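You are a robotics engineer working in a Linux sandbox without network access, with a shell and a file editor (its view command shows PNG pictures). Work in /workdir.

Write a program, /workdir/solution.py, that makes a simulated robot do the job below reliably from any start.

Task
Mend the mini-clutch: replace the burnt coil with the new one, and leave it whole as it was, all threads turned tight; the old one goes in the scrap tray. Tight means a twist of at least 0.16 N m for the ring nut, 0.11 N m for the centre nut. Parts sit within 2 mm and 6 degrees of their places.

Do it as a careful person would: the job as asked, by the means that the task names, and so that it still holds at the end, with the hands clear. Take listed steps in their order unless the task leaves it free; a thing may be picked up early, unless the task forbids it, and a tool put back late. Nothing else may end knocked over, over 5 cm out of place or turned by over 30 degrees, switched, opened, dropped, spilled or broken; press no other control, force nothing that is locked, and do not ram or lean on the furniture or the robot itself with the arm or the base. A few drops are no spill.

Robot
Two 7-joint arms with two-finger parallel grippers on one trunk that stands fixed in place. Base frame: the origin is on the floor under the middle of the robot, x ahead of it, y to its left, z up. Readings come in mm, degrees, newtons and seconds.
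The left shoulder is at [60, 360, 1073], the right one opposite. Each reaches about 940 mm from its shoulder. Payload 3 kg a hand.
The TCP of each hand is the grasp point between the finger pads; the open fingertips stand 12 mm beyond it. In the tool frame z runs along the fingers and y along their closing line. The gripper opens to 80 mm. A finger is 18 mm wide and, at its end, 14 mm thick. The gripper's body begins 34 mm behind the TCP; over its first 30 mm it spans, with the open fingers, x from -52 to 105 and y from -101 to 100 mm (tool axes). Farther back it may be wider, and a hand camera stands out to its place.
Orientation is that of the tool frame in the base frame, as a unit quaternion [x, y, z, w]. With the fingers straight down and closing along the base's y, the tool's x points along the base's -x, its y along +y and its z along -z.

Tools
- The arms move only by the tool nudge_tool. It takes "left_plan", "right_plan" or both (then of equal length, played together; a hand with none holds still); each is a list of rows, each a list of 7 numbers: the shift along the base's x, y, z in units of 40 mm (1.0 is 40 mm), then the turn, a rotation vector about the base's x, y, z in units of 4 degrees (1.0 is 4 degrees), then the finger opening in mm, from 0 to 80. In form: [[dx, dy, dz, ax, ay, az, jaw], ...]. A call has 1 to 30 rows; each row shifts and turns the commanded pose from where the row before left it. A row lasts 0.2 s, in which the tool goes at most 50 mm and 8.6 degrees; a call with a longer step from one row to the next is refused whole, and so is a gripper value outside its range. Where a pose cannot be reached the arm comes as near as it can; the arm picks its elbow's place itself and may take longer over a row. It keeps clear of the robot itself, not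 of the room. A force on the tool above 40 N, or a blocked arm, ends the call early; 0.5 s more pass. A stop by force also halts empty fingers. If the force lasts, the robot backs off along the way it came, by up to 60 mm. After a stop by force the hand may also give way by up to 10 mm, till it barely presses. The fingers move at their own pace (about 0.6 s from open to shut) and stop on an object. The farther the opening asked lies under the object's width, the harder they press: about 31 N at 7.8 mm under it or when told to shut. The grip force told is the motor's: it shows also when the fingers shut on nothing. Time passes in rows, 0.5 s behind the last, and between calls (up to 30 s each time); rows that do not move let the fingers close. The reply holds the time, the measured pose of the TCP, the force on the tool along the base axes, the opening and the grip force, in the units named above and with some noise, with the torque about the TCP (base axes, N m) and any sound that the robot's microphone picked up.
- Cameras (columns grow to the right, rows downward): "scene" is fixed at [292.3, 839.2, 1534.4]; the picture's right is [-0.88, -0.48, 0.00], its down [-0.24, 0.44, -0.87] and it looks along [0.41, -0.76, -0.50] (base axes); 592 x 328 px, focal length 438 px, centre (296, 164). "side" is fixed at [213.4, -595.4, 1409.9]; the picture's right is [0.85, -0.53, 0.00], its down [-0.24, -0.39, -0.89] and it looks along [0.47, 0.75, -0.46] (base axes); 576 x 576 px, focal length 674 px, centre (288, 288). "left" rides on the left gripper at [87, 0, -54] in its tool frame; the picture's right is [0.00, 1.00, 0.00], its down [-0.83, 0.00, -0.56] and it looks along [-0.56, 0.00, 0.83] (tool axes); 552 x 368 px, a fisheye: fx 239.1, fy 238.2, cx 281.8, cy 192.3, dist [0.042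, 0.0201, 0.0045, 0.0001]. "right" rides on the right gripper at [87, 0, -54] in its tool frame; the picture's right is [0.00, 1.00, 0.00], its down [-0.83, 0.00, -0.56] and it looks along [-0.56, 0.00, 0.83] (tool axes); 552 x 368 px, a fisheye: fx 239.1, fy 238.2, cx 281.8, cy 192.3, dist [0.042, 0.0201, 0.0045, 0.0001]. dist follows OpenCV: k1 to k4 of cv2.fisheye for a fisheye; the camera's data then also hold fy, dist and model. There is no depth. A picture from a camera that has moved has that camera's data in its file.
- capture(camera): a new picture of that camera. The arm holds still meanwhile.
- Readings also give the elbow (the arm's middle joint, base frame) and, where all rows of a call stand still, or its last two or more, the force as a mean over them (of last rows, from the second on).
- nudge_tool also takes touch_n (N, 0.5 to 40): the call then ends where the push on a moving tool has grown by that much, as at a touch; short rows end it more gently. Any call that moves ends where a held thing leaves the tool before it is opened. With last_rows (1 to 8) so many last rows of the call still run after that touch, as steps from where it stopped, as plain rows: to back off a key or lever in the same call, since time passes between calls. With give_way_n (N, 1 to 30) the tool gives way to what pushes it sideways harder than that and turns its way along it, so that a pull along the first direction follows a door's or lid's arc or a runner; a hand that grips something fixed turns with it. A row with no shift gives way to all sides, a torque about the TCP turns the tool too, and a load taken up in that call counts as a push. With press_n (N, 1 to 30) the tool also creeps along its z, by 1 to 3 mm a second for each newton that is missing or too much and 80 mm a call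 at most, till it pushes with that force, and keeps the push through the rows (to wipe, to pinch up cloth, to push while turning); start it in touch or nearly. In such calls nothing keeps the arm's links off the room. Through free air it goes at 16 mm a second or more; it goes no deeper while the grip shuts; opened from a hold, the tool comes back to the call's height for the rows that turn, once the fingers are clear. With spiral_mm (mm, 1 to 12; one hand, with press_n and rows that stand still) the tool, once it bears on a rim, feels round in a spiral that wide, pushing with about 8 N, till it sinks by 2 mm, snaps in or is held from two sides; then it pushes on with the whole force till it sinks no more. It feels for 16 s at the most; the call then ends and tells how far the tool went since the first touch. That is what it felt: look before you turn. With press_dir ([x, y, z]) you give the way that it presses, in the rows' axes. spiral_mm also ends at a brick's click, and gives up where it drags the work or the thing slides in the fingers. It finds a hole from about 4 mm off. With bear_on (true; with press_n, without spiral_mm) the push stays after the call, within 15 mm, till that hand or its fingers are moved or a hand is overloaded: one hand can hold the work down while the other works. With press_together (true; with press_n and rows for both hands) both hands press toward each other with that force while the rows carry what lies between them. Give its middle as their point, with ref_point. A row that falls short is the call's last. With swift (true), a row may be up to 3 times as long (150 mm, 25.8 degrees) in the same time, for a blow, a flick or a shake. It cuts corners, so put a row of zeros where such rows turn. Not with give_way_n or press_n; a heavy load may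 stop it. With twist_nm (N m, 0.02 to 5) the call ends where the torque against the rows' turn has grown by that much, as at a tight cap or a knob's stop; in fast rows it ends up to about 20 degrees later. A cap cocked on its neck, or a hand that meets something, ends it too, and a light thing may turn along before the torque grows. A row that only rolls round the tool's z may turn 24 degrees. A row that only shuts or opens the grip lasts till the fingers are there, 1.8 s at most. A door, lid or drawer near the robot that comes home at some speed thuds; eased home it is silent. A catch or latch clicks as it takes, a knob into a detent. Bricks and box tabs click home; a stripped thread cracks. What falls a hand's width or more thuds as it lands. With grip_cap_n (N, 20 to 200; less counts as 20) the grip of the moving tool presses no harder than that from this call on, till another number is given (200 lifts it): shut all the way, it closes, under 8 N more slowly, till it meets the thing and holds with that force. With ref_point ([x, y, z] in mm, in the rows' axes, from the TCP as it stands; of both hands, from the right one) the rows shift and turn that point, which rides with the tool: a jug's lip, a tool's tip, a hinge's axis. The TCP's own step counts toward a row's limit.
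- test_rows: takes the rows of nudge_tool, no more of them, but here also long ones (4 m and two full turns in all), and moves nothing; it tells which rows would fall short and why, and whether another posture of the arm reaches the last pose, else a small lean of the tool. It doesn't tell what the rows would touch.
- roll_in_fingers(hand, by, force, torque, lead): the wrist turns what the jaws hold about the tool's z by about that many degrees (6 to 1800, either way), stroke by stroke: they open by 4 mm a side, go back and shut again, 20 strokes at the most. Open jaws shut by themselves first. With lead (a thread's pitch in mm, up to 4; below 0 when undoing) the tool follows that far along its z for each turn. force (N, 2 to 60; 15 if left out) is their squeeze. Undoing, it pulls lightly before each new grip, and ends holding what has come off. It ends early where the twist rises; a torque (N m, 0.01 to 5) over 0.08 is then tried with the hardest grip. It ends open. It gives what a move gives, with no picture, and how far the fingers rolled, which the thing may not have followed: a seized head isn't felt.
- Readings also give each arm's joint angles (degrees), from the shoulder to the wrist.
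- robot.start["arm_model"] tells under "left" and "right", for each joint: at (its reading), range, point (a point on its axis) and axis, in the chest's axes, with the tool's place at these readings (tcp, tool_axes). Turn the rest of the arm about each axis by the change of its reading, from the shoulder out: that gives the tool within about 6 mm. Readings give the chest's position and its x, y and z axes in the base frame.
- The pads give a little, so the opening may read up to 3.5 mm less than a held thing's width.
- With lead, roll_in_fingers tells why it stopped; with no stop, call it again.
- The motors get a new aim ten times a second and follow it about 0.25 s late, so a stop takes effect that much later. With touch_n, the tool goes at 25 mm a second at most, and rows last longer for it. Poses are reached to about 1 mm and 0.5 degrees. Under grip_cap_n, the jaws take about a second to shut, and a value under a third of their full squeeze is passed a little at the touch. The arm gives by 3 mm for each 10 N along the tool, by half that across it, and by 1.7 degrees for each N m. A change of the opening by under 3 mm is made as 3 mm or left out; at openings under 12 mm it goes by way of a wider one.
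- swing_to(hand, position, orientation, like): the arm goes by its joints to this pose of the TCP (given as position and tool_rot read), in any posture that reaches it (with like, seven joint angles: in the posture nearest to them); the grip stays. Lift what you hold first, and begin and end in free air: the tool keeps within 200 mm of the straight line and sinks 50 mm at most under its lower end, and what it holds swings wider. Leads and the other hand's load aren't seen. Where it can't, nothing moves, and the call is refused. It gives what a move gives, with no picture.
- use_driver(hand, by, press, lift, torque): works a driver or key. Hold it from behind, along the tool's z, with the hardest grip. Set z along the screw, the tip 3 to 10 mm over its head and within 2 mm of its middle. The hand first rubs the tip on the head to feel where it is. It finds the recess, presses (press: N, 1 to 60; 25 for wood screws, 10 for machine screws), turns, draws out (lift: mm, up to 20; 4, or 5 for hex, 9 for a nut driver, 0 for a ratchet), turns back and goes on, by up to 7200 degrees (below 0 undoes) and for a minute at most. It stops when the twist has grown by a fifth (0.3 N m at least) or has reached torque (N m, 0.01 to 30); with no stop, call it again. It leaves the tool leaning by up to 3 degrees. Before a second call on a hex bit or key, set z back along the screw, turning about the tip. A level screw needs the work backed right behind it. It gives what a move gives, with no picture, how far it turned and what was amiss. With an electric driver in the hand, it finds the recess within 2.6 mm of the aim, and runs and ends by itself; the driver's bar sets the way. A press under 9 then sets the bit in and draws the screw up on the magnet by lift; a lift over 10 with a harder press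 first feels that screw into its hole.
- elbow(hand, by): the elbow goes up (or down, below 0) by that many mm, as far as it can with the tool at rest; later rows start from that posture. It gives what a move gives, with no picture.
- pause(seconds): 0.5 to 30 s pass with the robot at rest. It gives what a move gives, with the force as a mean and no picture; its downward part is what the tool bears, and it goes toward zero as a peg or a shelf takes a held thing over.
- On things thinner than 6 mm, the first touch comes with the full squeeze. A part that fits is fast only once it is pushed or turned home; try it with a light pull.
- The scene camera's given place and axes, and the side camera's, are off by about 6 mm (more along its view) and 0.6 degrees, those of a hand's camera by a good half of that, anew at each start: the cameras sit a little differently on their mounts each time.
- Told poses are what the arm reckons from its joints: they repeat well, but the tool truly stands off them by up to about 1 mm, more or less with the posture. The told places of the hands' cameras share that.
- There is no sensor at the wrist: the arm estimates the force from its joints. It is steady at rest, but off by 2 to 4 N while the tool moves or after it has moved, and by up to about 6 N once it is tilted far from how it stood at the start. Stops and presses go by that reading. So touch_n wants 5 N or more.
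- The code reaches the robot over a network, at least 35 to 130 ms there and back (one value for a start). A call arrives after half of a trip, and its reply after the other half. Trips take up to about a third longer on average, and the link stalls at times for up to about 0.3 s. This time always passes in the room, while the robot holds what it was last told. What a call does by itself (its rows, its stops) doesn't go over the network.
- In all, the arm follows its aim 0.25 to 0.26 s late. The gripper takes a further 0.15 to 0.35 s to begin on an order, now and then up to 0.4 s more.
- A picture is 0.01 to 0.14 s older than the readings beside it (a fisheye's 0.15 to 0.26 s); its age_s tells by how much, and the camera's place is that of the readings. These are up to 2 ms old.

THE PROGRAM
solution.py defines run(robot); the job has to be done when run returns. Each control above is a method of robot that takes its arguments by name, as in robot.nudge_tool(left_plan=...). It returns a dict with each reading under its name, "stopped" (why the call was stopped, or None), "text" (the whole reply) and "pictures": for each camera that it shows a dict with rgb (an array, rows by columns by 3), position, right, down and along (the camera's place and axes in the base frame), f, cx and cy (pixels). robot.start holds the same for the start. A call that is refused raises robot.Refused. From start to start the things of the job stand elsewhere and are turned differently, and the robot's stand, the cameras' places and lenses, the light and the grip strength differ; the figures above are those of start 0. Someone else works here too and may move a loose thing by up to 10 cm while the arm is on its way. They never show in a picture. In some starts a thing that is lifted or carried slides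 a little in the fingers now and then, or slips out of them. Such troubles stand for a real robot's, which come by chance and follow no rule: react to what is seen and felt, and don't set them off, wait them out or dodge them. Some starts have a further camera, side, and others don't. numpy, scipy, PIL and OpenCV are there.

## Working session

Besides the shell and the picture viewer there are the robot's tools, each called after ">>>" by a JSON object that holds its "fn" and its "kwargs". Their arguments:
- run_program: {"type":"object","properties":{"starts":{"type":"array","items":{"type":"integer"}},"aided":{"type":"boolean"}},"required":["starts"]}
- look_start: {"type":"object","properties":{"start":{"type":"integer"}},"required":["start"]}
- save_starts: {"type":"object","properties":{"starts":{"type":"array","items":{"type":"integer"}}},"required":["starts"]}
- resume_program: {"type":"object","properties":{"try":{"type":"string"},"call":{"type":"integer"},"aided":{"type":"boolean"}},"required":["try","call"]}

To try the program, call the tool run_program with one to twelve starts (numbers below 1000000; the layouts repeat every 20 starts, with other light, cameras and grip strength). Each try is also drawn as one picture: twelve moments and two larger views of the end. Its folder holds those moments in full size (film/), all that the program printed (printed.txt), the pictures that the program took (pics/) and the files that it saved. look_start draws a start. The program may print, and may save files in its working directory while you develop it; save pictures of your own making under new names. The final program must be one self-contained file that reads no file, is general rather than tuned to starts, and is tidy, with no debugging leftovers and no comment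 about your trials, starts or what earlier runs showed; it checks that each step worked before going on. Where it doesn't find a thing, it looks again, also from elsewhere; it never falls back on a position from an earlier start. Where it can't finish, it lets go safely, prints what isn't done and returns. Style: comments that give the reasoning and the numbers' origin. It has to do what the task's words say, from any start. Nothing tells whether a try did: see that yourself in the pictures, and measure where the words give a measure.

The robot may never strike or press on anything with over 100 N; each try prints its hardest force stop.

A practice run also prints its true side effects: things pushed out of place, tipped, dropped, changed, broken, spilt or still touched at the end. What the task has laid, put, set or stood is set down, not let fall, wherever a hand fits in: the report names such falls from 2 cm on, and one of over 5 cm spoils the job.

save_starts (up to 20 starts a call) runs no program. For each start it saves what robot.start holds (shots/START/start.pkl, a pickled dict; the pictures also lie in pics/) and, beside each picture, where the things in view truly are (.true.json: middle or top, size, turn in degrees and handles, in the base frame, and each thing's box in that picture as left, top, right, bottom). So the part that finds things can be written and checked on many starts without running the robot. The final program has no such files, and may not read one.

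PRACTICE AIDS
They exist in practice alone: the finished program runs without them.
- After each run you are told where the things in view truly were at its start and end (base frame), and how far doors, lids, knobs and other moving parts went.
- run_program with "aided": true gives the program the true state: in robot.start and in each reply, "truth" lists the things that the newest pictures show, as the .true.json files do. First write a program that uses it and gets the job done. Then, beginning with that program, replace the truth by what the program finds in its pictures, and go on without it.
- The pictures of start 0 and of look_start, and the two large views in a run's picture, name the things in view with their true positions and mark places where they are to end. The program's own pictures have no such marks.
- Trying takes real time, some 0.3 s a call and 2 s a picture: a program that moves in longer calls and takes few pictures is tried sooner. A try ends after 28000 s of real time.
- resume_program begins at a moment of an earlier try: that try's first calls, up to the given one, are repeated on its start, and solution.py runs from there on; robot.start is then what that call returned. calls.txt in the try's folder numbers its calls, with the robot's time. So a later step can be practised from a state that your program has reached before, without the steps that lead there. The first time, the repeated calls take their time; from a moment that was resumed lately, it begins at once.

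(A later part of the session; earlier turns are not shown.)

```bash
cd /workdir; cat src/e_scene.py
```

```text
def blobs(mask, least):
    """Outlines of the patches of a mask that cover at least so many pixels."""
    outlines, _ = cv2.findContours(mask.astype(np.uint8), cv2.RETR_EXTERNAL, cv2.CHAIN_APPROX_NONE)
    return [outline[:, 0].astype(np.float32) for outline in outlines if cv2.contourArea(outline) >= least]


def find_cap(views):
    """Middle of the fitted dust cap, from two views: a red spot of its size above the blue base plate."""
    spots = [[(view, view.ray((blob.min(0) + blob.max(0)) / 2), math.sqrt(cv2.contourArea(blob)) / view.focal[0])
              for blob in blobs(view.paint["red"], 20)] for view in views]
    best, most = None, 0.1
    for first, second in itertools.combinations(spots, 2):
        for (a, ray_a, size_a), (b, ray_b, size_b) in itertools.product(first, second):
            if ray_a @ ray_b > math.cos(math.radians(15)):
                continue
            far_a, far_b = np.linalg.lstsq(np.stack([ray_a, -ray_b], 1), b.eye - a.eye, rcond=None)[0]
            ends = np.array([a.eye + far_a * ray_a, b.eye + far_b * ray_b])
            # The mounts' errors let the rays miss each other by about a centimetre.
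            if np.linalg.norm(ends[0] - ends[1]) > 20 or not all(17 < s < 30 for s in (far_a * size_a, far_b * size_b)):
                continue
            middle = ends.mean(0)
            base = grid(middle, 80, 8, middle[2] - CAP_MIDDLE + 6)
            blue = min(view.sample(view.paint["blue"], base).mean() for view in (a, b))
            if blue > most:
                best, most = middle, blue
    return best


def base_heading(views, axis, table):
    """How the compressor is turned: the direction in which the outline of its base plate lines up."""
    rims = []
    for view in views:
        beside_wood = cv2.dilate(view.paint["wood"], np.ones((7, 7), np.uint8))
        outline = np.concatenate(blobs(view.paint["blue"], 50) or [np.zeros((1, 2))])
        rim = view.on_plane(outline[beside_wood[tuple(outline.astype(int).T[::-1])] > 0], table + 4)[:, :2] - axis
        rims.append(rim[np.linalg.norm(rim, axis=1) < 120])

    def lined_up(angle):
        across = [rim @ heading(angle + side) for rim in rims for side in (0, 90)]
        return sum(np.exp(-(offsets[:, None] - offsets) ** 2 / 2).sum() for offsets in across)

    rough = max(range(-44, 45, 2), key=lined_up)
    return max(rough + np.arange(-2, 2, 0.2), key=lined_up)


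def find_tray(view, table):
    """Middle of the orange tray, if the whole of its rim (135 by 170 mm, 30 high) is in the picture."""
    for blob in blobs(view.paint["orange"], 500):
        middle, sides, _ = cv2.minAreaRect(view.on_plane(blob, table + 30)[:, :2].astype(np.float32))
        if np.abs(np.sort(sides) - [135, 170]).max() < 16:
            return np.array(middle)
    return None


def plug_heading(view, coil, xy, z):
    """Direction from a coil's axis to its plug, whose top is 14 mm square, 59.5 out and 18.5 up."""
    def share(image, angles, sideways):
        points = [[xy + turned((out, side), angle) for out in (55, 58, 61, 64) for side in sideways] for angle in angles]
        return view.sample(image, at_height(np.array(points), z + 18.5)).mean(1)

    fit = share(view.paint[coil.plug], range(360), (-5, 0, 5)) - share(view.paint[coil.plug], range(360), (-17, 17))
    if fit.max() < 0.45:
        return None
    angles, blue = fit.argmax() + np.arange(-10, 10, 0.2), view.rgb[..., 2].copy()
    return angles[(share(blue, angles, (-6, 6)) - share(blue, angles, (-8, 8))).argmax()]


def springs(view, xy, z):
    """The pattern of the clutch plate's three leaf springs, one column a degree, from the half facing the camera."""
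    out = np.array([heading(angle) for angle in range(360)])
    flange = at_height(xy + np.arange(32, 42, 0.6)[:, None, None] * out, z + 5)
    level = np.log(view.sample(view.rgb, flange).sum(-1) + 60)
    fine = gaussian_filter1d(level, 1, mode="wrap") - gaussian_filter1d(level, 4, mode="wrap")
    return (fine * (out @ (view.eye[:2] - xy) > 0)).reshape(-1, 3, 120).sum(1)


def turn_between(before, after):
    """By how many degrees the plate has turned between two such patterns."""
    return max(range(-60, 60), key=lambda turn: (np.roll(before, turn, axis=1) * after).sum())


def posture(view, part, xy, z):
    """The cap or the centre nut from straight above: its middle, the directions that its axis may have if it
    lies on its side (the likelier first), and whether it shows the cap's dark hollow."""
    patches = blobs(view.sample(view.paint[part.colours[0][2]], grid(xy, 25, 0.5, z + 0.8 * part.height)) > 0.5, 100)
    if not patches:
        raise Missed(f"the {part.name} has been moved")
    nearest = min(patches, key=lambda patch: np.linalg.norm(patch.mean(0) - 50))
    middle, sides, angle = cv2.minAreaRect(nearest[:, ::-1] / 2)
    middle = xy - 25 + middle
    # On its side it looks about 2 mm longer than it is high; on its end, at least 4.5 mm wider than that.
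    axes = [angle + 90 * k for k in np.argsort(abs(np.array(sides) - part.height - 2)) if min(sides) < part.height + 3.3]
    rings = [[middle + radius * heading(angle) for angle in range(0, 360, 15)] for radius in (5, 10.7)]
    inside, rim = view.sample(view.rgb, at_height(np.array(rings), z + part.height))[..., 0].mean(1)
    return middle, axes, part is CAP and inside < 0.8 * rim   # the hollow reads 0.5 of the rim, the top 1.2


def gaps(points, things):
    """How far each point is beside, and how far above, each of the cylinders (x, y, radius, height) near by."""
    things = things[np.linalg.norm(things[:, :2] - points[:, :2].mean(0), axis=1) < 250]
    return np.linalg.norm(points[:, None, :2] - things[:, :2], axis=-1) - things[:, 2], points[:, None, 2] - things[:, 3]


class Bench:
    """A map of the table in 5 mm cells: what has been seen bare, and what is the low tray."""

    def __init__(self, middle, table):
        self.cells = grid(middle, 600, 5, table)
        self.bare = np.zeros(self.cells.shape[:2], bool)
        self.tray = self.bare.copy()

    def add(self, view):
        for known, paint in ((self.bare, "wood"), (self.tray, "orange")):
            seen = (view.sample(view.paint[paint], self.cells) > 0.5).astype(np.uint8)
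            known |= cv2.morphologyEx(seen, cv2.MORPH_OPEN, np.ones((5, 5), np.uint8)) > 0

    def distance(self, xy):
        return np.linalg.norm(self.cells[..., :2] - xy, axis=-1)

    def was_free(self, xy, radius):
        """Whether a part can have come to lie here: most of the disc has been seen empty."""
        disc = self.distance(xy) < radius
        return (self.bare | self.tray)[disc].sum() > 0.4 * disc.sum()

    def strike_out(self, view, xy, radius):
        """Forget the cells round xy that this view does not show bare. Returns True if there were some."""
        covered = (self.distance(xy) < radius) & (view.sample(view.paint["wood"], self.cells) < 0.1)
        if covered.sum() > 3:
            self.bare &= ~covered
        return covered.sum() > 3

    def tray_floor(self):
        """The tray less its rim."""
        return cv2.erode((self.tray & ~self.bare).astype(np.uint8), np.ones((5, 5), np.uint8)) > 0

    def room(self, free, taken):
        """For each cell, how far it is from what is not free and from the cylinders (x, y, radius, height)."""
        room = 5 * cv2.distanceTransform(free.astype(np.uint8), cv2.DIST_L2, 5)
        for x, y, size, _ in taken:
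            room = np.minimum(room, self.distance([x, y]) - size)
        return room

    def free_place(self, wish, radius, margin, taken):
        """The place nearest to the wish with that much bare wood round it, giving up margin where it must."""
        room = self.room(self.bare, taken)
        cost = self.distance(wish) + 10 * np.maximum(radius + margin - room, 0)
        best = np.unravel_index(cost.argmin(), cost.shape)
        if room[best] < radius:
            raise Trouble("there is no room on the table")
        return self.cells[best][:2]

    def way_out(self, xy, enough, taken):
        """The room at xy, and the way toward enough of it: three steps of 15 mm at most, so it crosses nothing."""
        room, goal = np.minimum(self.room(self.bare | self.tray_floor(), taken), enough), xy
        for _ in range(3):
            gain = np.where(self.distance(goal) < 16, room - 0.3 * self.distance(goal), -np.inf)
            goal = self.cells[np.unravel_index(gain.argmax(), gain.shape)][:2]
        return room.flat[self.distance(xy).argmin()], goal - xy

    def clutter(self):
        """All else on the table as cylinders (x, y, radius, height), rising inward like the leaflet's stand."""
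        stretches = blobs(self.bare | self.tray, 0)   # the largest is the table; the floor can look like wood
        outline = cv2.convexHull(max(stretches, key=cv2.contourArea).astype(np.int32))
        table = cv2.fillConvexPoly(np.zeros(self.bare.shape, np.uint8), outline, 1)
        covered = (cv2.erode(table, np.ones((5, 5), np.uint8)) > 0) & ~self.bare & ~self.tray_floor()
        covered[::2] = covered[:, ::2] = False
        depth = 5 * cv2.distanceTransform((~(self.bare | self.tray)).astype(np.uint8), cv2.DIST_L2, 5)[covered]
        return np.column_stack([self.cells[covered][:, :2], np.full(len(depth), 8), np.minimum(30 + 1.5 * depth, 250)])
```

```bash
cd /workdir; head -c 29000 src/f_job.py
```

```text
# ---------------------------------------------------------------- the job

# Offsets (along the jaws' faces, across them, turn) tried when a part does not go on. The jaws centre a part
# across their faces, so the first is the likelier error. A step is 1.1 mm, within the tightest fit of +-0.7.
SHIFTS = sorted(((1.1 * along, 1.1 * across, 0) for along in range(-3, 4) for across in range(-2, 3)),
                key=lambda shift: math.hypot(shift[0], 1.7 * shift[1]))[:21]
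TURNS = (1.5, -1.5, 3, -3, 4.5, -4.5, 6, -6)
TIP_FROM, TIP_TO = -27, 47   # leans at which the camera, and the lug opposite, still clear the table by 7 mm


class Job:
    def __init__(self, robot):
        self.robot = robot
        self.left, self.right = Hand(robot, "left"), Hand(robot, "right")
        self.axis = self.table = self.turn = None   # the shaft, the table's height, the compressor's yaw
        self.bench = self.peg = self.tray = self.springs = None
        self.trail = []    # where a part was missed, and then found, since the last good grip
        self.lying = {}    # part on the table or the peg -> its axis
        self.facing = {}   # part -> how far it is turned from its fitted state
        self.raised = {}   # part on the shaft -> how far it stands above its seat
        self.bias = {}     # part -> what the camera gets wrong about it from near by, in the hand's axes

    def steps(self):
        def carrying(hand, part, put):
            return functools.partial(self.carry, hand, part, put)

        return [("find the compressor", self.survey),
                ("calibrate the cameras", self.calibrate),
                ("measure the compressor", self.measure),
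                ("find the shim's peg", self.find_peg),
                *((f"take off the {part.name}", functools.partial(self.take_off, part)) for part in STACK),
                ("clear the left hand", functools.partial(self.stand_aside, self.left)),
                ("find the scrap tray", self.find_tray),
                ("find the new coil", self.find_coil),
                ("put the burnt coil in the scrap tray", carrying(self.right, BURNT, self.scrap)),
                ("fit the new coil", carrying(self.right, COIL, self.fit)),
                ("clear the right hand", functools.partial(self.stand_aside, self.right)),
                *((f"fit the {part.name}", carrying(self.left, part, self.fit)) for part in STACK[::-1]),
                ("clear the left hand", functools.partial(self.stand_aside, self.left))]

    # ---- moving about

    def travel(self, hand, xy, yaw, lean=0.0):
        """Queue a move to above xy: first up, then across."""
        height = self.table + TRAVEL
        return hand.to(z=max(hand.aim[2], height)).to(xy, max(hand.aim[2], height), yaw, lean).to(z=height)

    def ferry(self, hand, xy, yaw):
        """Queue a move of the held part to above xy, no higher than need be, so that a fall would be short."""
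        part, things = hand.held, self.things(hand.held)
        rim = np.array([[*(part.radius * heading(angle)), -part.grip] for angle in range(0, 360, 30)])
        goal = xy - hand.ahead * heading(yaw)
        stops = np.linspace([*hand.aim[:2], hand.aim[3]], [*goal, yaw], 2 + int(np.linalg.norm(goal - hand.aim[:2]) / 35))
        heights = []
        for *place, turn in stops:
            points = np.concatenate([attitude(turn, part.lean).apply(hand_points(part.width)), rim])
            beside, above = gaps(points + [*place, 0], things)
            # 50 mm pass over any loose thing; 35 mm to the side cover one leg of the way, and a coil's plug.
            heights.append(max(part.grip + 50, 10 - above[beside < 35].min(initial=0)))
        heights = np.minimum(np.maximum.accumulate(heights), np.maximum.accumulate(heights[::-1])[::-1])   # no dips
        for (*place, turn), height in zip(stops[1:], np.maximum(heights[:-1], heights[1:])):
            if abs(self.table + height - hand.aim[2]) > 1:
                hand.to(z=self.table + height)
            hand.to(place, yaw=turn)
        return hand

    def stand_aside(self, hand):
        self.travel(hand, self.axis + [-160, 360 * hand.sign], hand.aim[3], hand.aim[4]).by(30).go()

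    def look_around(self, hand, middle, yaw, lean, find):
        """Look from above the middle, then from places round it, until find(view) gives something."""
        for ahead, aside in ((0, 0), (0, 90), (-70, 0), (0, -90), (50, 0), (-70, 200)):
            view = self.travel(hand, middle + [ahead, aside * hand.sign], yaw, lean).look()
            if not hand.held:
                self.bench.add(view)
            found = find(view)
            if found is not None:
                return found
        return None

    def taken(self, but):
        """The known things on the table, but for one part, as upright cylinders (x, y, radius, height)."""
        things = self.lying if but is SHIM else {PEG: self.peg, **self.lying}
        return [(*xy, part.radius, part.rest + part.height) for part, xy in things.items() if part is not but]

    def things(self, but):
        """All that stands on the table, but for one part, as such cylinders."""
        clutter = self.bench.clutter()
        clutter[np.linalg.norm(clutter[:, :2] - self.axis, axis=1) < 120, 3] = 8   # the base plate
        for xy, radius in ((self.peg, PEG.radius + 15), (self.lying.get(but, self.peg), but.radius + 25)):
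            clutter = clutter[np.linalg.norm(clutter[:, :2] - xy, axis=1) > radius]
        return np.array([*clutter, *((*(self.axis + turned(body, self.turn)), *body[2:]) for body in BODY),
                         *self.taken(but)])

    def shunned(self, part):
        """Where this part should not lie. 120 mm round the shaft keeps the gripper off the compressor's ears."""
        return [(*self.axis, 120, 0), *self.taken(part)]

    def yaws_for(self, part):
        """The yaws at which the hand can take a part from the table, each with its cost in mm of room."""
        if not part.lean > 0:
            return {yaw: 0.02 * abs(yaw - part.yaw) for yaw in range(-180, 76, 15)}
        # A plug has to stay between the fingers; the new coil's on the camera's side, as it has to go on the shaft.
        plug, period = self.turn + 180 + self.facing[part], 360 if part is COIL else 180
        offs = {yaw: (yaw - plug + 10) % period - 10 for yaw in range(130, 261, 5)}
        # The right arm reaches far only at yaws of 180 to 230.
        return {yaw: 0.05 * abs(off - 30) + max(abs(yaw - 205) - 25, 0) for yaw, off in offs.items() if off <= 55}

    def approach(self, hand, part, yaws, leans, ahead, up, opening):
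        """Choose a yaw and lean at which the hand has room, with its TCP so far ahead of a lying part and up from
        the table, and come down by feel to 40 mm above that pose. Returns the yaw."""
        xy, things, points = self.lying[part], self.things(part), hand_points(opening)
        room = {(yaw, lean): np.maximum(*gaps(attitude(yaw, lean).apply(points) + [*(xy + ahead * heading(yaw)), up],
                                              things)).min(initial=15) for yaw in yaws for lean in leans}
        poses = [pose for pose in room if room[pose] > -8]   # the map draws things too large by about that much
        if not poses:
            raise Missed(f"the hand has no room at the {part.name}")
        yaw, lean = max(poses, key=lambda pose: room[pose] - yaws[pose[0]] - 0.1 * abs(pose[1]))
        aim, z = xy + ahead * heading(yaw), self.table + up + 40
        self.travel(hand, aim, yaw, lean).wait(jaw=opening).go()
        hand.sync().feel_down(aim, z, 8, step=5)
        if np.linalg.norm(hand.sync().pos - [*aim, z]) > 8:
            raise Missed(f"the hand does not get to the {part.name}")
        return yaw

    # ---- getting to know the scene

    def survey(self):
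        """Find the compressor to a centimetre, and the bare wood round it."""
        views = [View(self.robot.start["pictures"][hand.side], hand.mount) for hand in (self.left, self.right)]
        for ahead, aside in ((480, 330), (600, 160), (None, None)):
            cap = find_cap(views)
            if cap is not None:
                break
            if ahead is None:
                raise Trouble("the compressor is not in sight")
            views += [hand.to([ahead, aside * hand.sign], 1330, 0, 0).look() for hand in (self.left, self.right)]
        self.axis, self.table = cap[:2], cap[2] - CAP_MIDDLE
        self.bench = Bench(self.axis, self.table)
        for view in views:
            self.bench.add(view)

    def calibrate(self):
        """Show each camera one patch of table from six sides. Turns part its shift from the table's, leans its height."""
        overviews = []
        for hand, wish in ((self.left, (-70, 250)), (self.right, (-100, -440))):
            for shift in (0, 50 * hand.sign):
                spot = self.bench.free_place(self.axis + wish + [0, shift], 80, 35, [(*self.axis, 100, 0)])
                self.travel(hand, spot, 0)
                views = [hand.to(spot, self.table + up, yaw * hand.sign, lean).wait().look() for yaw, lean, up in
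                         ((75, 0, 130), (0, 0, 80), (0, -20, 140), (-90, 0, 130), (-180, 0, 80), (-180, 30, 100))]
                tries = (calibrate(views, spot, self.table + off) for off in (0, 8, -8))
                found = next((result for result in tries if result is not None), None)
                if found is not None:
                    break
            else:
                raise Trouble(f"the {hand.side} camera does not make out the table's grain")
            hand.mount = found[:6]
            if hand is self.left:
                self.table = found[6]
            overviews.append(self.travel(hand, spot, hand.aim[3]).by(60).look())
        self.stand_aside(self.right)
        self.bench = Bench(self.axis, self.table)
        for view in overviews:
            self.bench.add(view)

    def measure(self):
        """The shaft's place and height by touch; the compressor's and the clutch plate's turn by sight."""
        hand, views = self.left, []
        for yaw in (-90, 0, -180, 80):
            views.append(self.travel(hand, self.axis, yaw).look())
            self.bench.add(views[-1])
            cap = find_cap(views)
            if cap is not None:
                break
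        if cap is None or abs(cap[2] - CAP_MIDDLE - self.table) > 8:
            raise Trouble("the dust cap is not where it seemed to be")
        self.axis = hand.axis = cap[:2]
        self.turn = base_heading(views, self.axis, self.table)
        error = self.top_of(hand, PLATE)
        if abs(error) > 5:
            raise Trouble("the clutch plate is not at its height")
        self.table += error
        self.axis = hand.axis = self.centre_on(CAP, self.axis, self.table + CAP.seat, (-90, 0))
        self.springs = springs(views[1], self.axis, self.table + PLATE.seat)

    def centre_on(self, thing, xy, z, yaws):
        """Grip a fixed round thing from two sides; the arm gives way, and so shows its middle to 0.3 mm."""
        hand, xy = self.left, xy.copy()
        for yaw in yaws:
            hand.to(z=z + thing.height + TIP + 8, jaw=thing.width + 16).to(xy, yaw=yaw).go()
            if hand.feel_down(xy, z + thing.grip, 7):
                raise Trouble(f"the fingers do not go round the {thing.name}")
            for _ in range(3):
                hand.sync().to(xy, z + thing.grip).shut(30)
                width, drawn = hand.width, (hand.pos[:2] - xy) @ heading(yaw + 90)
                hand.wait(jaw=thing.width + 16).go()
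                if abs(width - thing.width) > 2.2:
                    raise Trouble(f"the jaws read {width} mm on the {thing.name}")
                xy += drawn * heading(yaw + 90)
                if abs(drawn) < 0.6:
                    break
        return xy

    def top_of(self, hand, part, force=8):
        """Press the fingertips on a part on the shaft. Returns how much higher it stands than it should."""
        xy = hand.axis + part.ahead * heading(hand.aim[3])
        z = self.table + part.seat + part.height + tip_depth(part.lean)
        hand.to(z=max(hand.aim[2], z + 14), step=15).to(xy, lean=part.lean).wait(jaw=part.touch).arrive()
        if not hand.feel_down(xy, z + 8, 6) and hand.to(xy, z - 9, step=2).run(touch_n=6) and hand.pos[2] < z - 6:
            raise Missed(f"the {part.name} is not on the shaft")
        return hand.press(force) - z

    def find_peg(self):
        peg = self.look_around(self.left, self.axis + [-90, 60], 0, 0, lambda view: find_part(
            view, PEG, self.axis, 250, self.table, lambda xy: np.linalg.norm(xy - self.axis) > 110))
        if peg is None:
            raise Trouble("the peg is not in sight")
        # These two yaws keep the long side of the gripper away from the compressor.
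        side = (math.degrees(math.atan2(*(self.axis - peg)[::-1])) + 90) % 180 - 90
        self.travel(self.left, peg, side - 45)
        self.peg = self.centre_on(PEG, peg, self.table, (side - 45, side + 45))

    def find_tray(self):
        seen = self.bench.cells[self.bench.tray][:, :2]
        near = np.median(seen, axis=0) if len(seen) else self.axis + [0, -250]
        self.tray = self.look_around(self.right, near, BURNT.yaw, BURNT.lean, lambda view: find_tray(view, self.table))
        if self.tray is None:
            raise Trouble("the scrap tray is not in sight")

    def find_coil(self):
        """Find the new coil, and the shaft as the right arm and its camera see it."""
        hand, yaw = self.right, self.turn + 210
        if self.search(hand, COIL, self.axis + [20, -200]) is None:
            raise Trouble("the new coil is not in sight")
        self.travel(hand, self.axis + BURNT.ahead * heading(yaw), yaw, BURNT.lean).to(z=self.table + 235)
        hand.axis, strength = fit_edges(hand.look(), NOSE, self.axis, self.table)
        if strength < 0.45 or np.linalg.norm(hand.axis - self.axis) > 3:
            hand.axis = self.axis

    # ---- picking

    def carry(self, hand, part, put):
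        """Pick the part and put it. After a miss or a slip, find out where it is and start again from there."""
        for misses in range(12):
            try:
                if misses and hand.held is None:
                    self.trace(hand, part)
                if hand.held is None:
                    lying = [form for form in forms(part) if form in self.lying]
                    if lying:
                        self.pick_from_table(hand, *lying)
                    else:
                        self.pick_from_shaft(hand, part, misses > 0)
                return put(hand, part)
            except Missed as miss:
                print(f"{miss}; trying again")
        raise Trouble(f"twelve tries with the {part.name} have failed")

    def search(self, hand, part, around):
        """Look for the part on the table till two views agree, and note where it lies. Returns its form, or None."""
        self.lying = {other: xy for other, xy in self.lying.items() if other not in forms(part)}
        sightings = []

        def possible(view, form, xy):
            if form is SHIM:
                return np.linalg.norm(xy - self.peg) < 10
            apart = all(np.linalg.norm(xy - thing[:2]) > thing[2] for thing in [(*self.axis, 75), *self.taken(form)])
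            shown = not hand.hides(view, at_height(xy, self.table + form.height))
            return apart and shown and (form is COIL or self.bench.was_free(xy, 0.7 * form.radius))

        def find(view):
            for form in forms(part):
                xy = find_part(view, form, around, 320, self.table + form.rest, functools.partial(possible, view, form))
                if xy is not None:
                    if any(np.linalg.norm(xy - other) < 10 for other in sightings) and self.note(view, form, xy):
                        return form
                    sightings.append(xy)
            return None

        return self.look_around(hand, around, part.yaw, part.lean, find)

    def note(self, view, part, xy):
        """Note where a part lies and, if that shows, how it is turned. Returns False if the plug is hidden."""
        if part is PLATE:
            self.facing[part] = turn_between(self.springs, springs(view, xy, self.table))
        if part.plug:
            plug = plug_heading(view, part, xy, self.table)
            if plug is None:
                return False
            self.facing[part] = plug - 180 - self.turn
        self.lying[part] = xy
        return True

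    def look_closely(self, hand, part, xy, yaw):
        """Hover 30 mm over the part. Returns the view and where it shows the part, or None."""
        hand.to(xy + part.ahead * heading(yaw), self.table + part.rest + part.height + TIP + 30, yaw, part.lean)
        view = hand.look()
        return view, find_part(view, part, xy, 24, self.table + part.rest)

    def pick_from_table(self, hand, part):
        yaw = self.approach(hand, part, self.yaws_for(part), [part.lean], part.ahead, part.rest + part.grip, part.width + 14)
        bias = self.bias.get(part, np.median(list(self.bias.values()), axis=0) if self.bias else (0, 0))
        bias = turned(bias, yaw) * (hand is self.left)
        for corrected in range(5):   # look, correct the aim, and look again till the two agree
            xy = self.lying[part]
            view, seen = self.look_closely(hand, part, xy, yaw)
            if seen is None or not self.note(view, part, seen - bias):
                raise Missed(f"the {part.name} is not where it was")
            if corrected and np.linalg.norm(self.lying[part] - xy) < 1.2:
                break
        else:
            raise Missed(f"the looks at the {part.name} do not agree")
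        self.grasp(hand, part, self.lying[part], self.table + part.rest, yaw)
        hand.home_yaw = yaw - self.facing.get(part, 0)
        del self.lying[part]
        hand.by(12, step=6).by(38, step=20).go()

    def pick_from_shaft(self, hand, part, fallen_back):
        yaw = self.turn + 210 if part.lean else 0
        self.travel(hand, hand.axis + part.ahead * heading(yaw), yaw, part.lean).arrive()
        # What has fallen back may hang askew or high, and so may the shim at any time: lay it flat first.
        if part.touch and (fallen_back or part is SHIM):
            self.raised[part] = max(self.top_of(hand, part), 0)
        z = self.table + part.seat + self.raised.get(part, 0)
        self.grasp(hand, part, hand.axis, z, yaw)
        hand.home_yaw = yaw
        if part.pitch:
            self.unscrew(part, z + part.grip)
        if part is CAP:
            hand.by(GIVE * 30, step=2).go()   # slowly: the cap holds on with up to 25 N
        hand.to(z=self.table + SHAFT + 10 + part.grip, step=8).go()

    def grasp(self, hand, part, xy, z, yaw):
        """Grip the part whose underside is centred at xy, z."""
        aim = xy + part.ahead * heading(yaw)
        hand.wait(jaw=part.width + 14).settle(aim, z + part.height + TIP + 5, yaw, part.lean)
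        if hand.feel_down(aim, z + part.grip, 7):
            raise Missed(f"the fingers do not go round the {part.name}")
        self.clasp(hand, part, aim, z + part.grip, part.squeeze)
        hand.held, hand.ahead = part, (xy - hand.pos[:2]) @ heading(yaw)
        self.trail = []

    def clasp(self, hand, part, xy, z, squeeze):
        """Shut on the part and return the TCP's height. Jaws that read too wide have caught what lies below it."""
        for up in (0, 1.2, 2.4):
            hand.sync().to(xy, z + up).shut(squeeze)
            width = hand.width
            if abs(width - part.width) < 2.2:
                return z + up
            hand.wait(jaw=part.width + 14).go()
            if width < part.width:
                break
        raise Missed(f"the jaws read {width} mm on the {part.name}")

    # ---- after a miss or a slip

    def trace(self, hand, part):
        """Find the part, and see to it that it can be picked. If it is not on the table, only the shaft is left."""
        hand.sync(turn=True).wait(3).wait(jaw=max(hand.width, part.width + 14)).go()
        self.trail = self.trail or [hand.pos[:2]]
        form = self.search(hand, part, self.trail[-1])
        if form is None:   # the next search takes in this arm's whole side of the table
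            self.trail.append(self.axis + [-90, 220 * hand.sign])
        if form is None or form is SHIM:
            return
        xy = self.lying[form]
        again = sum(np.linalg.norm(xy - other) < 10 for other in self.trail[1:]) % 2 == 1
        self.trail.append(xy)
        room, way = self.bench.way_out(xy, form.radius + 35, self.shunned(form))
        # Picking and sliding take turns. Sliding is first where the part may hang on the peg's foot or the tray's rim.
        askew = form in (FALLEN, BURNT) and room < form.radius
        if again != askew and np.linalg.norm(way) > 10:
            self.drag(hand, form, way)
        elif part in (CAP, NUT):
            self.stand_up(hand, part, again)

    def drag(self, hand, part, way):
        """Slide a part that lies against something into the open: the fingertips hold it better than the wood does."""
        yaws, leans = ({part.yaw: 0}, [part.lean]) if part.lean else (self.yaws_for(part), [TIP_FROM, 0, TIP_TO])
        xy = self.lying[part]
        self.approach(hand, part, yaws, leans, 0, part.height + TIP + 2, part.touch)
        hand.feel_down(xy, self.table + tip_depth(hand.lean) - 2, 6)
        hand.sync().by(-GIVE * 7, step=2).go()
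        hand.to(xy + way, step=4).run(touch_n=20)
        hand.sync().by(30, step=10).go()
        raise Missed(f"the {part.name} had to be slid into the open")

    def stand_up(self, hand, part, stuck):
        """The two small parts tumble when they fall. If this one has, tip it a quarter turn further."""
        self.approach(hand, part, self.yaws_for(part), [15], 70, 50, part.width + 14)   # puts the camera right over it
        hand.feel_down(hand.aim[:2], self.table + 50, 8, step=5)
        self.lying[part], axes, hollow = posture(hand.sync().look(), part, self.lying[part], self.table)
        if not (axes or hollow or stuck):   # a centre nut on its head shows only in the jaws: they meet its flange
            return
        tumbled = replace(part, width=2 * part.radius - 1, grip=tip_depth(TIP_FROM) + 1.5, lean=TIP_FROM, squeeze=30)
        for axis in axes or [None]:
            yaws = self.yaws_for(tumbled) if axis is None else {
                yaw: 0.02 * abs(yaw) for yaw in axis + np.arange(-360, 181, 180) if -180 <= yaw <= 75}
            yaw = self.approach(hand, part, yaws, [TIP_FROM], tumbled.ahead, tumbled.grip, tumbled.width + 14)
            with contextlib.suppress(Missed):   # by its end faces it is too narrow
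                self.grasp(hand, tumbled, self.lying[part], self.table, yaw)
                break
        else:
            raise Missed(f"the jaws do not fit the tumbled {part.name}")
        del self.lying[part]
        # Always set down at the same yaw, so that each tipping carries on from the one before.
        self.ferry(hand.by(30, step=8), self.place_for(part), 0).to(lean=TIP_TO).go()
        hand.feel_down(hand.aim[:2], self.table + tip_depth(TIP_TO) - 3, 6)
        self.release(hand, tumbled)
        hand.wait(2).by(50, step=15).to(lean=0).go()
        raise Missed(f"the {part.name} had tumbled")

    # ---- the threads

    def regrip(self, nut, z, yaw, squeeze):
        hand = self.left
        hand.wait(jaw=nut.width + 11).to(yaw=yaw, turn=23.5).go()
        return self.clasp(hand, nut, hand.axis, z, squeeze)

    def unscrew(self, nut, z):
        """Undo stroke by stroke, following the pitch, until the nut comes along with a pull of 3 mm."""
        hand, rise = self.left, nut.pitch * (UNDONE - DONE_UP) / 360
        hand.held = None
        for stroke in range(12):
            z = self.regrip(nut, z, DONE_UP, nut.squeeze if stroke else HARDEST) + rise
            before = hand.pos[2]
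            hand.to(z=z, yaw=UNDONE).by(3).wait().go()
            self.raised[nut] = min(z - self.table - nut.seat - nut.grip, 6 * nut.pitch)
            if hand.pos[2] - before > rise + 1.5:
                hand.held, hand.ahead = nut, (hand.axis - hand.pos[:2]) @ heading(UNDONE)
                return
            hand.by(-3)
        self.raised[nut] = 0
        hand.wait(jaw=nut.width + 14).go()
        raise Missed(f"the {nut.name} does not come off")

    def screw_on(self, nut, z):
        """Run the nut down its six turns (seven strokes and a bit), then go on in small steps until it is tight."""
        hand, sink = self.left, nut.pitch * (UNDONE - DONE_UP) / 360
        floor, idle = self.table + nut.seat + nut.grip, []
        hand.sync().by(-1.5)   # a light push lets the thread catch
        for stroke in range(11):
            if stroke:
                z = self.regrip(nut, z, UNDONE, nut.squeeze)
            self.raised[nut] = z - floor
            if stroke < 7:
                hand.by(-sink, yaw=DONE_UP).wait().go()
                idle.append(hand.twist)   # the estimate's offset: the nut still runs free
            elif self.tighten(nut, np.median(idle)):
                return
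            z = max(z - sink, floor)
        hand.wait(jaw=nut.width + 14).go()
        raise Missed(f"the {nut.name} does not get tight")

    def tighten(self, nut, idle):
        """One stroke in steps of 10 degrees. Returns True as soon as the nut is tight."""
        hand, widths, twists = self.left, [self.left.width], []
        for yaw in range(UNDONE - 10, DONE_UP - 1, -10):
            hand.to(yaw=yaw).go()
            widths.append(hand.width)
            twists.append(hand.twist - idle)
            # The hexagon pushes the jaws apart only at twice the 0.11 N m asked: 25 N on a flat 7 mm long, and friction.
            if nut is NUT and hand.width > min(widths) + 0.9:
                return True
            # The ring nut is nearly round, so go by the twist; single readings scatter by 0.1 N m, hence six.
            if nut is RING and len(twists) >= 6 and np.mean(twists[-6:]) > 0.21:
                return True
        return False

    # ---- placing

    def lower(self, hand, part, xy, z, yaw, start, shifts, slack):
        """Bring the held part down to stand at xy, z, from a height start of its underside.

        Where it sticks, it is lifted and tried at the next shift. It may stop early by slack, having slid in the jaws."""
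        grip, waiting, turns = hand.held.grip, list(shifts), list(TURNS)
        along, across, turn = waiting.pop(0)
        push = 5 if part.width < 45 else 9   # the heavy parts upset the force estimate more
        while True:
            aim = xy + turned((along - hand.ahead, across), yaw + turn)
            hand.settle(aim, start + grip, yaw + turn, part.lean)
            hand.feel_down(aim, z + grip - (2.5 if part is SHIM else 6), push, step=2 if push < 9 else 3)
            above = hand.pos[2] - grip - z
            if above < slack:
                return
            start = z + above + 2
            hand.sync().to(z=start + grip + 3, step=3).go()
            if part is COIL and above < 30 and turns:   # on the nose already, with its plug on a pin of the bracket
                turn = turns.pop(0)
            elif waiting:
                along, across, _ = waiting.pop(0)
            else:
                raise Missed(f"the {part.name} does not go down")

    def release(self, hand, part):
        hand.held = None
        hand.sync().wait(jaw=part.width + 14).go()

    def set_down(self, hand, part, xy, z):
        """Stand the part at xy, z and let go. Returns where its axis then is."""
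        yaw = part.yaw
        self.ferry(hand, xy, yaw).arrive()
        hand.to(z=z + part.grip + 50)
        if part is SHIM:
            self.lower(hand, part, xy, z, yaw, z + 8, SHIFTS, 2.5)
        else:   # by feel from above the height of anything that may have been put there
            self.lower(hand, part, xy, z, yaw, z + 38, SHIFTS[:1], 6.5)
        self.lying[part] = hand.pos[:2] + hand.ahead * heading(yaw)
        self.facing[part] = yaw - hand.home_yaw
        self.release(hand, part)
        hand.to(z=z + part.height + TIP + 30, step=20).go()
        return self.lying[part]

    def place_for(self, part):
        if part is SHIM:
            return self.peg
        return self.bench.free_place(self.axis + part.park, part.radius + 10, 20, self.shunned(part))

    def take_off(self, part):
        """See that a place is free for the part, then bring it there."""
        for _ in range(0 if part is SHIM else 4):
            xy = self.place_for(part)
            if not self.bench.strike_out(self.travel(self.left, xy + [42, 0], 0).look(), xy, part.radius + 10):
                break
        self.carry(self.left, part, self.park)

    def park(self, hand, part):
        """Put the part aside, the shim on its peg, and learn what the camera makes of it there."""
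        xy = self.set_down(hand, part, se
```

```bash
cd /workdir; tail -c +28900 src/f_job.py; echo ------; cat src/z_dev.py; echo -----; cat dev/slip2.py; cat dev/ed.py; cat dev/rec.sh; cat dev/ev.sh
```

```text
on its peg, and learn what the camera makes of it there."""
        xy = self.set_down(hand, part, self.place_for(part), self.table + part.rest)
        _, seen = self.look_closely(hand, part, xy, part.yaw)
        if seen is None or np.linalg.norm(seen - xy) > 4:
            raise Missed(f"the {part.name} is not where it was put")
        self.bias[part] = turned(seen - xy, -part.yaw)

    def scrap(self, hand, part):
        """Stand the burnt coil in the tray, off the middle so that its plug has room, and see that it is in."""
        plug = self.turn + 180 + part.yaw - hand.home_yaw
        try:
            xy = self.set_down(hand, part, self.tray - 19 * heading(plug), self.table + 4)
        except Missed:
            if hand.held:   # it stood on something: the tray may have been moved
                self.find_tray()
            raise
        self.find_tray()
        if np.linalg.norm(self.tray - xy) > 40:
            raise Missed("the burnt coil is not in the tray")

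    def fit(self, hand, part):
        """Put the part on the shaft as it was, make it fast and feel that it is home."""
        yaw = UNDONE if part.pitch else hand.home_yaw
        if not part.plug:   # within the wrist's range: the clutch plate repeats thrice in a turn, the others are round
            yaw = next(yaw + turn for turn in (0, -120, 120, -240, 240, -360, 360) if DONE_UP <= yaw + turn <= UNDONE)
        stand = 6 * part.pitch + (0.5 if part.pitch else 1.3 if part is CAP else 0)   # before it is made fast
        z = self.table + part.seat + stand
        self.ferry(hand, hand.axis, yaw).arrive()
        # A part slides in the jaws by up to 2.6 mm at a time; the shim would be gone by then.
        try:
            self.lower(hand, part, hand.axis, z, yaw, self.table + SHAFT + 6, SHIFTS, 2.5 if part is SHIM else 5.5)
        except Missed:
            if hand.held:   # it may sit badly in the jaws: put it down, to be found and gripped afresh
                self.set_down(hand, part, self.place_for(part), self.table + part.rest)
            raise
        self.raised[part] = stand
        if part.pitch:
            hand.held = None
            self.screw_on(part, z + part.grip)
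        self.release(hand, part)
        if part.touch:
            self.raised[part] = self.top_of(hand, part, 30 if part is CAP else 8)   # the cap snaps on at 25 N at most
            if abs(self.raised[part]) > 1.5:
                raise Missed(f"the {part.name} stands {self.raised[part]:.1f} mm off its seat")

    def let_go(self, hand):
        """Put down what is held, in a free place or else right below; then open and rise."""
        hand.rows = []
        hand.sync(turn=True)
        with contextlib.suppress(Trouble, self.robot.Refused):
            if hand.held:
                self.carry(hand, SHIM if hand.held is FALLEN else hand.held, self.park)
        with contextlib.suppress(Trouble, self.robot.Refused):
            if hand.held:
                hand.feel_down(hand.pos[:2], self.table, 9, step=5)
            hand.held = None
            hand.sync(turn=True).wait(jaw=max(hand.jaw, hand.width + 14))
            hand.to(z=hand.aim[2] if self.table is None else max(hand.aim[2], self.table + TRAVEL)).go()


def run(robot):
    job = Job(robot)
    steps = job.steps()
    for done, (_, step) in enumerate(steps):
        try:
            step()
        except (Trouble, robot.Refused) as trouble:
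            print(f"Stopped: {trouble}.")
            job.let_go(job.left)
            job.let_go(job.right)
            print("Not done:", "; ".join(name for name, _ in steps[done:]) + ".")
            return
    print("The clutch is whole again with the new coil, and the burnt one is in the tray.")
------


# ======== development hooks (not part of the final program)
import pickle as _pickle, sys as _sys, time as _time
np.set_printoptions(suppress=True, linewidth=200, precision=2)
_LOG = open("log.txt", "w")
_print = print
def print(*a, **k):
    if "file" not in k: _print("##", *a, file=_LOG, flush=True)
    _print(*a, **k)
def dbg(*a): _print("   >>", *a, file=_LOG, flush=True)
def _stack():
    f = _sys._getframe(2); names = []; part = ""
    while f:
        if f.f_code.co_filename == _stack.__code__.co_filename and f.f_code.co_name not in ("run", "go", "call", "wrapped", "look", "<lambda>", "<listcomp>", "carry"):
            names.append(f.f_code.co_name)
        p = f.f_locals.get("part") or f.f_locals.get("nut")
        if isinstance(p, Part) and not part: part = p.name.replace(" ", "").replace("'", "")
        f = f.f_back
    return names, part
class Logged:
    def __init__(s, robot):
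        s.r = robot; s.start = robot.start; s.Refused = robot.Refused; s.n = 0; s.last = robot.start
        _pickle.dump(robot.start, open("c000_start.pkl", "wb"))
    def __getattr__(s, name):
        def call(**kw):
            s.n += 1
            names, part = _stack()
            try: r = getattr(s.r, name)(**kw)
            except s.Refused as e:
                dbg("REFUSED", name, kw, e); raise
            if name == "capture":
                d = {**{k: v for k, v in s.last.items() if k not in ("pictures", "truth")}, **{k: v for k, v in r.items() if k != "pictures"}, "pic": r["pictures"][kw["camera"]], "camera": kw["camera"]}
                tag = "-".join(names[::-1]) + "_" + part
                _pickle.dump(d, open(f"c{s.n:03d}_{tag}.pkl", "wb"))
                _print(s.n, "capture", kw["camera"], tag, [(t["name"], t.get("centre"), t.get("yaw"), t.get("tilt")) for t in r.get("truth", []) if part and t["name"].replace(" ", "").endswith(part)], file=_LOG, flush=True)
                return r
            if name == "test_rows":
                _print(s.n, name, r["text"], file=_LOG, flush=True); return r
            s.last = r
            h = "right" if "right_plan" in kw or kw.get("hand") == "right" else "left"
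            plan = np.array(kw.get(h + "_plan", [[0] * 7]))
            e = (Rotation.from_quat(r[h + "_tool_rot"]) * DOWN.inv()).as_euler("ZYX", degrees=True)
            extra = [x for x in r["text"].split("\n") if not x.startswith(("stopped", "left_", "right_", "time", "chest", "left joints allow", "right joints allow"))]
            opt = {k: v for k, v in kw.items() if not k.endswith("_plan")}
            st = r["stopped"] or ""
            st = "TOUCH" if "changed by as much" in st else st[:150]
            _print(f"{s.n} t={r['time']} {'<'.join(names[:2])} {part} {h[0]} n={len(plan)} d={np.round(plan[:, :3].sum(0) * 40, 1)} jaw={plan[-1, 6]:.0f} {opt or ''} p={r[h + '_position']} ypr={np.round(e, 1)} F={r[h + '_force']} T={r[h + '_wrist_torque'][2]} w={r[h + '_grip_width']} g={r[h + '_grasp_force']} {st} {extra or ''}", file=_LOG, flush=True)
            return r
        return call
def _trace(owner, name, show):
    f = owner[name] if isinstance(owner, dict) else getattr(owner, name)
    def wrapped(*a, **k):
        r = f(*a, **k); dbg(name, *show(r, *a)); return r
    if isinstance(owner, dict): owner[name] = wrapped
    else: setattr(owner, name, wrapped)
_g = globals()
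_trace(_g, "calibrate", lambda r, *a: (r, a[1], a[2]))
_trace(_g, "find_cap", lambda r, *a: (r,))
_trace(_g, "find_tray", lambda r, *a: (r,))
_trace(_g, "base_heading", lambda r, *a: (r,))
_trace(_g, "plug_heading", lambda r, *a: (r,))
_trace(_g, "turn_between", lambda r, *a: (r,))
_trace(_g, "fit_edges", lambda r, *a: (r[0], round(float(r[1]), 2)))
_trace(_g, "find_part", lambda r, *a: (a[1].name, r))
_trace(Job, "approach", lambda r, *a: (a[2].name, "yaw", r))
_trace(_g, "posture", lambda r, *a: r)
_trace(Job, "search", lambda r, *a: (a[2].name, r and a[0].lying[r]))
_trace(Job, "centre_on", lambda r, *a: (a[1].name, r))
_trace(Job, "top_of", lambda r, *a: (a[2].name, round(r, 2)))
_trace(Job, "park", lambda r, *a: (a[2].name, a[0].lying.get(a[2]), "bias", a[0].bias.get(a[2])))
_trace(Job, "grasp", lambda r, *a: (a[2].name, "ahead", round(a[1].ahead, 2), "w", a[1].width))
_trace(Job, "lower", lambda r, *a: (a[2].name, "above", round(a[1].pos[2] - a[2].grip - a[4], 2)))
_trace(Job, "tighten", lambda r, *a: (a[1].name, r, "idle", a[2]))
_Job_init = Job.__init__
def _init(self, robot):
    _Job_init(self, robot); globals()["JOB"] = self
Job.__init__ = _init
_carry = Job.carry
def _carry2(self, hand, part, put):
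    dbg("CARRY", part.name)
    _pickle.dump({k: v for k, v in self.__dict__.items() if k not in ("robot", "left", "right", "lying", "facing", "raised", "bias", "bench")} | {"bench": self.bench.__dict__} | {k: {"fallen" if p is FALLEN else p.name: v for p, v in getattr(self, k).items()} for k in ("lying", "facing", "raised", "bias")} | {"hands": [(h.mount, h.axis, h.jaw) for h in (self.left, self.right)]}, open(f"state_{self.robot.n:03d}_{part.name.replace(' ', '')}.pk", "wb"))
    return _carry(self, hand, part, put)
Job.carry = _carry2
_run = run
def run(robot):
    _run(Logged(robot))
-----

# experiment: let go of some parts once, close beside the compressor, to practise the recovery
_rng = None; _done = set(); _plan = None
_ferry = Job.ferry
def _ferry2(self, hand, xy, yaw):
    global _rng, _plan
    if _rng is None:
        _rng = np.random.default_rng(SEED + int(self.robot.start["pictures"]["left"]["rgb"].astype(int).sum()))
        _plan = {(n, ph) for n in WHICH for ph in (False, True) if _rng.random() < CHANCE}
        print("PLAN", sorted(_plan))
    part = hand.held; hand.go(); p = hand.aim[:3].copy()
    _ferry(self, hand, xy, yaw)
    key = (part.name, bool(np.linalg.norm(xy - self.axis) < 10))
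    if key in _done or part.lean < 0 or key not in _plan: return hand
    _done.add(key)
    rows = hand.rows; pos = p + 40 * np.cumsum(np.array(rows)[:, :3], 0)
    far = np.linalg.norm(pos[:, :2] - self.axis, axis=1)
    ok = [k for k in range(len(rows)) if NEAR < far[k] < FAR]
    if not ok: return hand
    k = _rng.choice(ok); jaw = min(80, part.width + 14)
    hand.rows = rows[:k + 1]
    for j in range(max(k - 2, 0), len(hand.rows)): hand.rows[j] = [*hand.rows[j][:6], jaw]
    hand.jaw = jaw; hand.held = None; hand.wait(4).run()
    hand.sync(turn=True)
    raise Missed(f"EXPERIMENT let go of the {part.name} ({'fit' if key[1] else 'off'}) at {far[k]:.0f}")
Job.ferry = _ferry2
WHICH = ("dust cap", "centre nut", "gap shim", "ring nut", "burnt coil"); CHANCE = 0.35; NEAR, FAR = 20, 150; SEED = 1
A,B,C,D,E,F,Z=[f'/workdir/src/{n}.py' for n in ('a_motion','b_view','c_calib','d_parts','e_scene','f_job','z_dev')]
def sub(path, old, new, count=1):
    s=open(path).read()
    assert s.count(old)>=1, (path, old)
    assert count!=1 or s.count(old)==1, (path, old, s.count(old))
    open(path,'w').write(s.replace(old,new))
def between(path,a,b,new):
    s=open(path).read(); i=s.index(a); j=s.index(b,i)
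    open(path,'w').write(s[:i]+new+s[j:])
#!/bin/bash
# rec.sh run pattern [n]: compact log after the first line matching pattern
awk -v p="$2" '$0~p{f=1} f' $1/log.txt | grep -v 'fit_edges\|feel_down<approach.*TOUCH\|look_around<\|trace<\|find_part.*None' | sed -e 's/capture [a-z]* [^ ]*-\([a-z_]*\)_[a-z]* /pic \1 /' -e 's/ypr=\[\([^]]*\)\].*w=/[\1] w=/' -e 's/; the commanded.*//' -e 's/_carry2.//' -e 's/ t=[0-9.]*//' -e 's/ n=[0-9]* d=\[[^]]*\]//' -e "s/\['stops so far.*//" -e 's/ g=[0-9.]*//' -e 's/  */ /g' | cut -c1-170 | head -${3:-40}
#!/bin/bash
# events of runs
for r in "$@"; do echo "== $r: $(grep -h '>> top_of' $r/log.txt | awk '{printf "%s ", $NF}') | lower $(grep -h '>> lower' $r/log.txt | awk '{printf "%s ", $NF}')"
grep -B1 -A4 '^## .*\(again\|Stopped\)' $r/log.txt | grep -v '>>\|^--\|trace<' | sed -e 's/ypr=.*w=/w=/' -e 's/; the commanded.*//' -e 's/_carry2.//' | cut -c1-190; done
```

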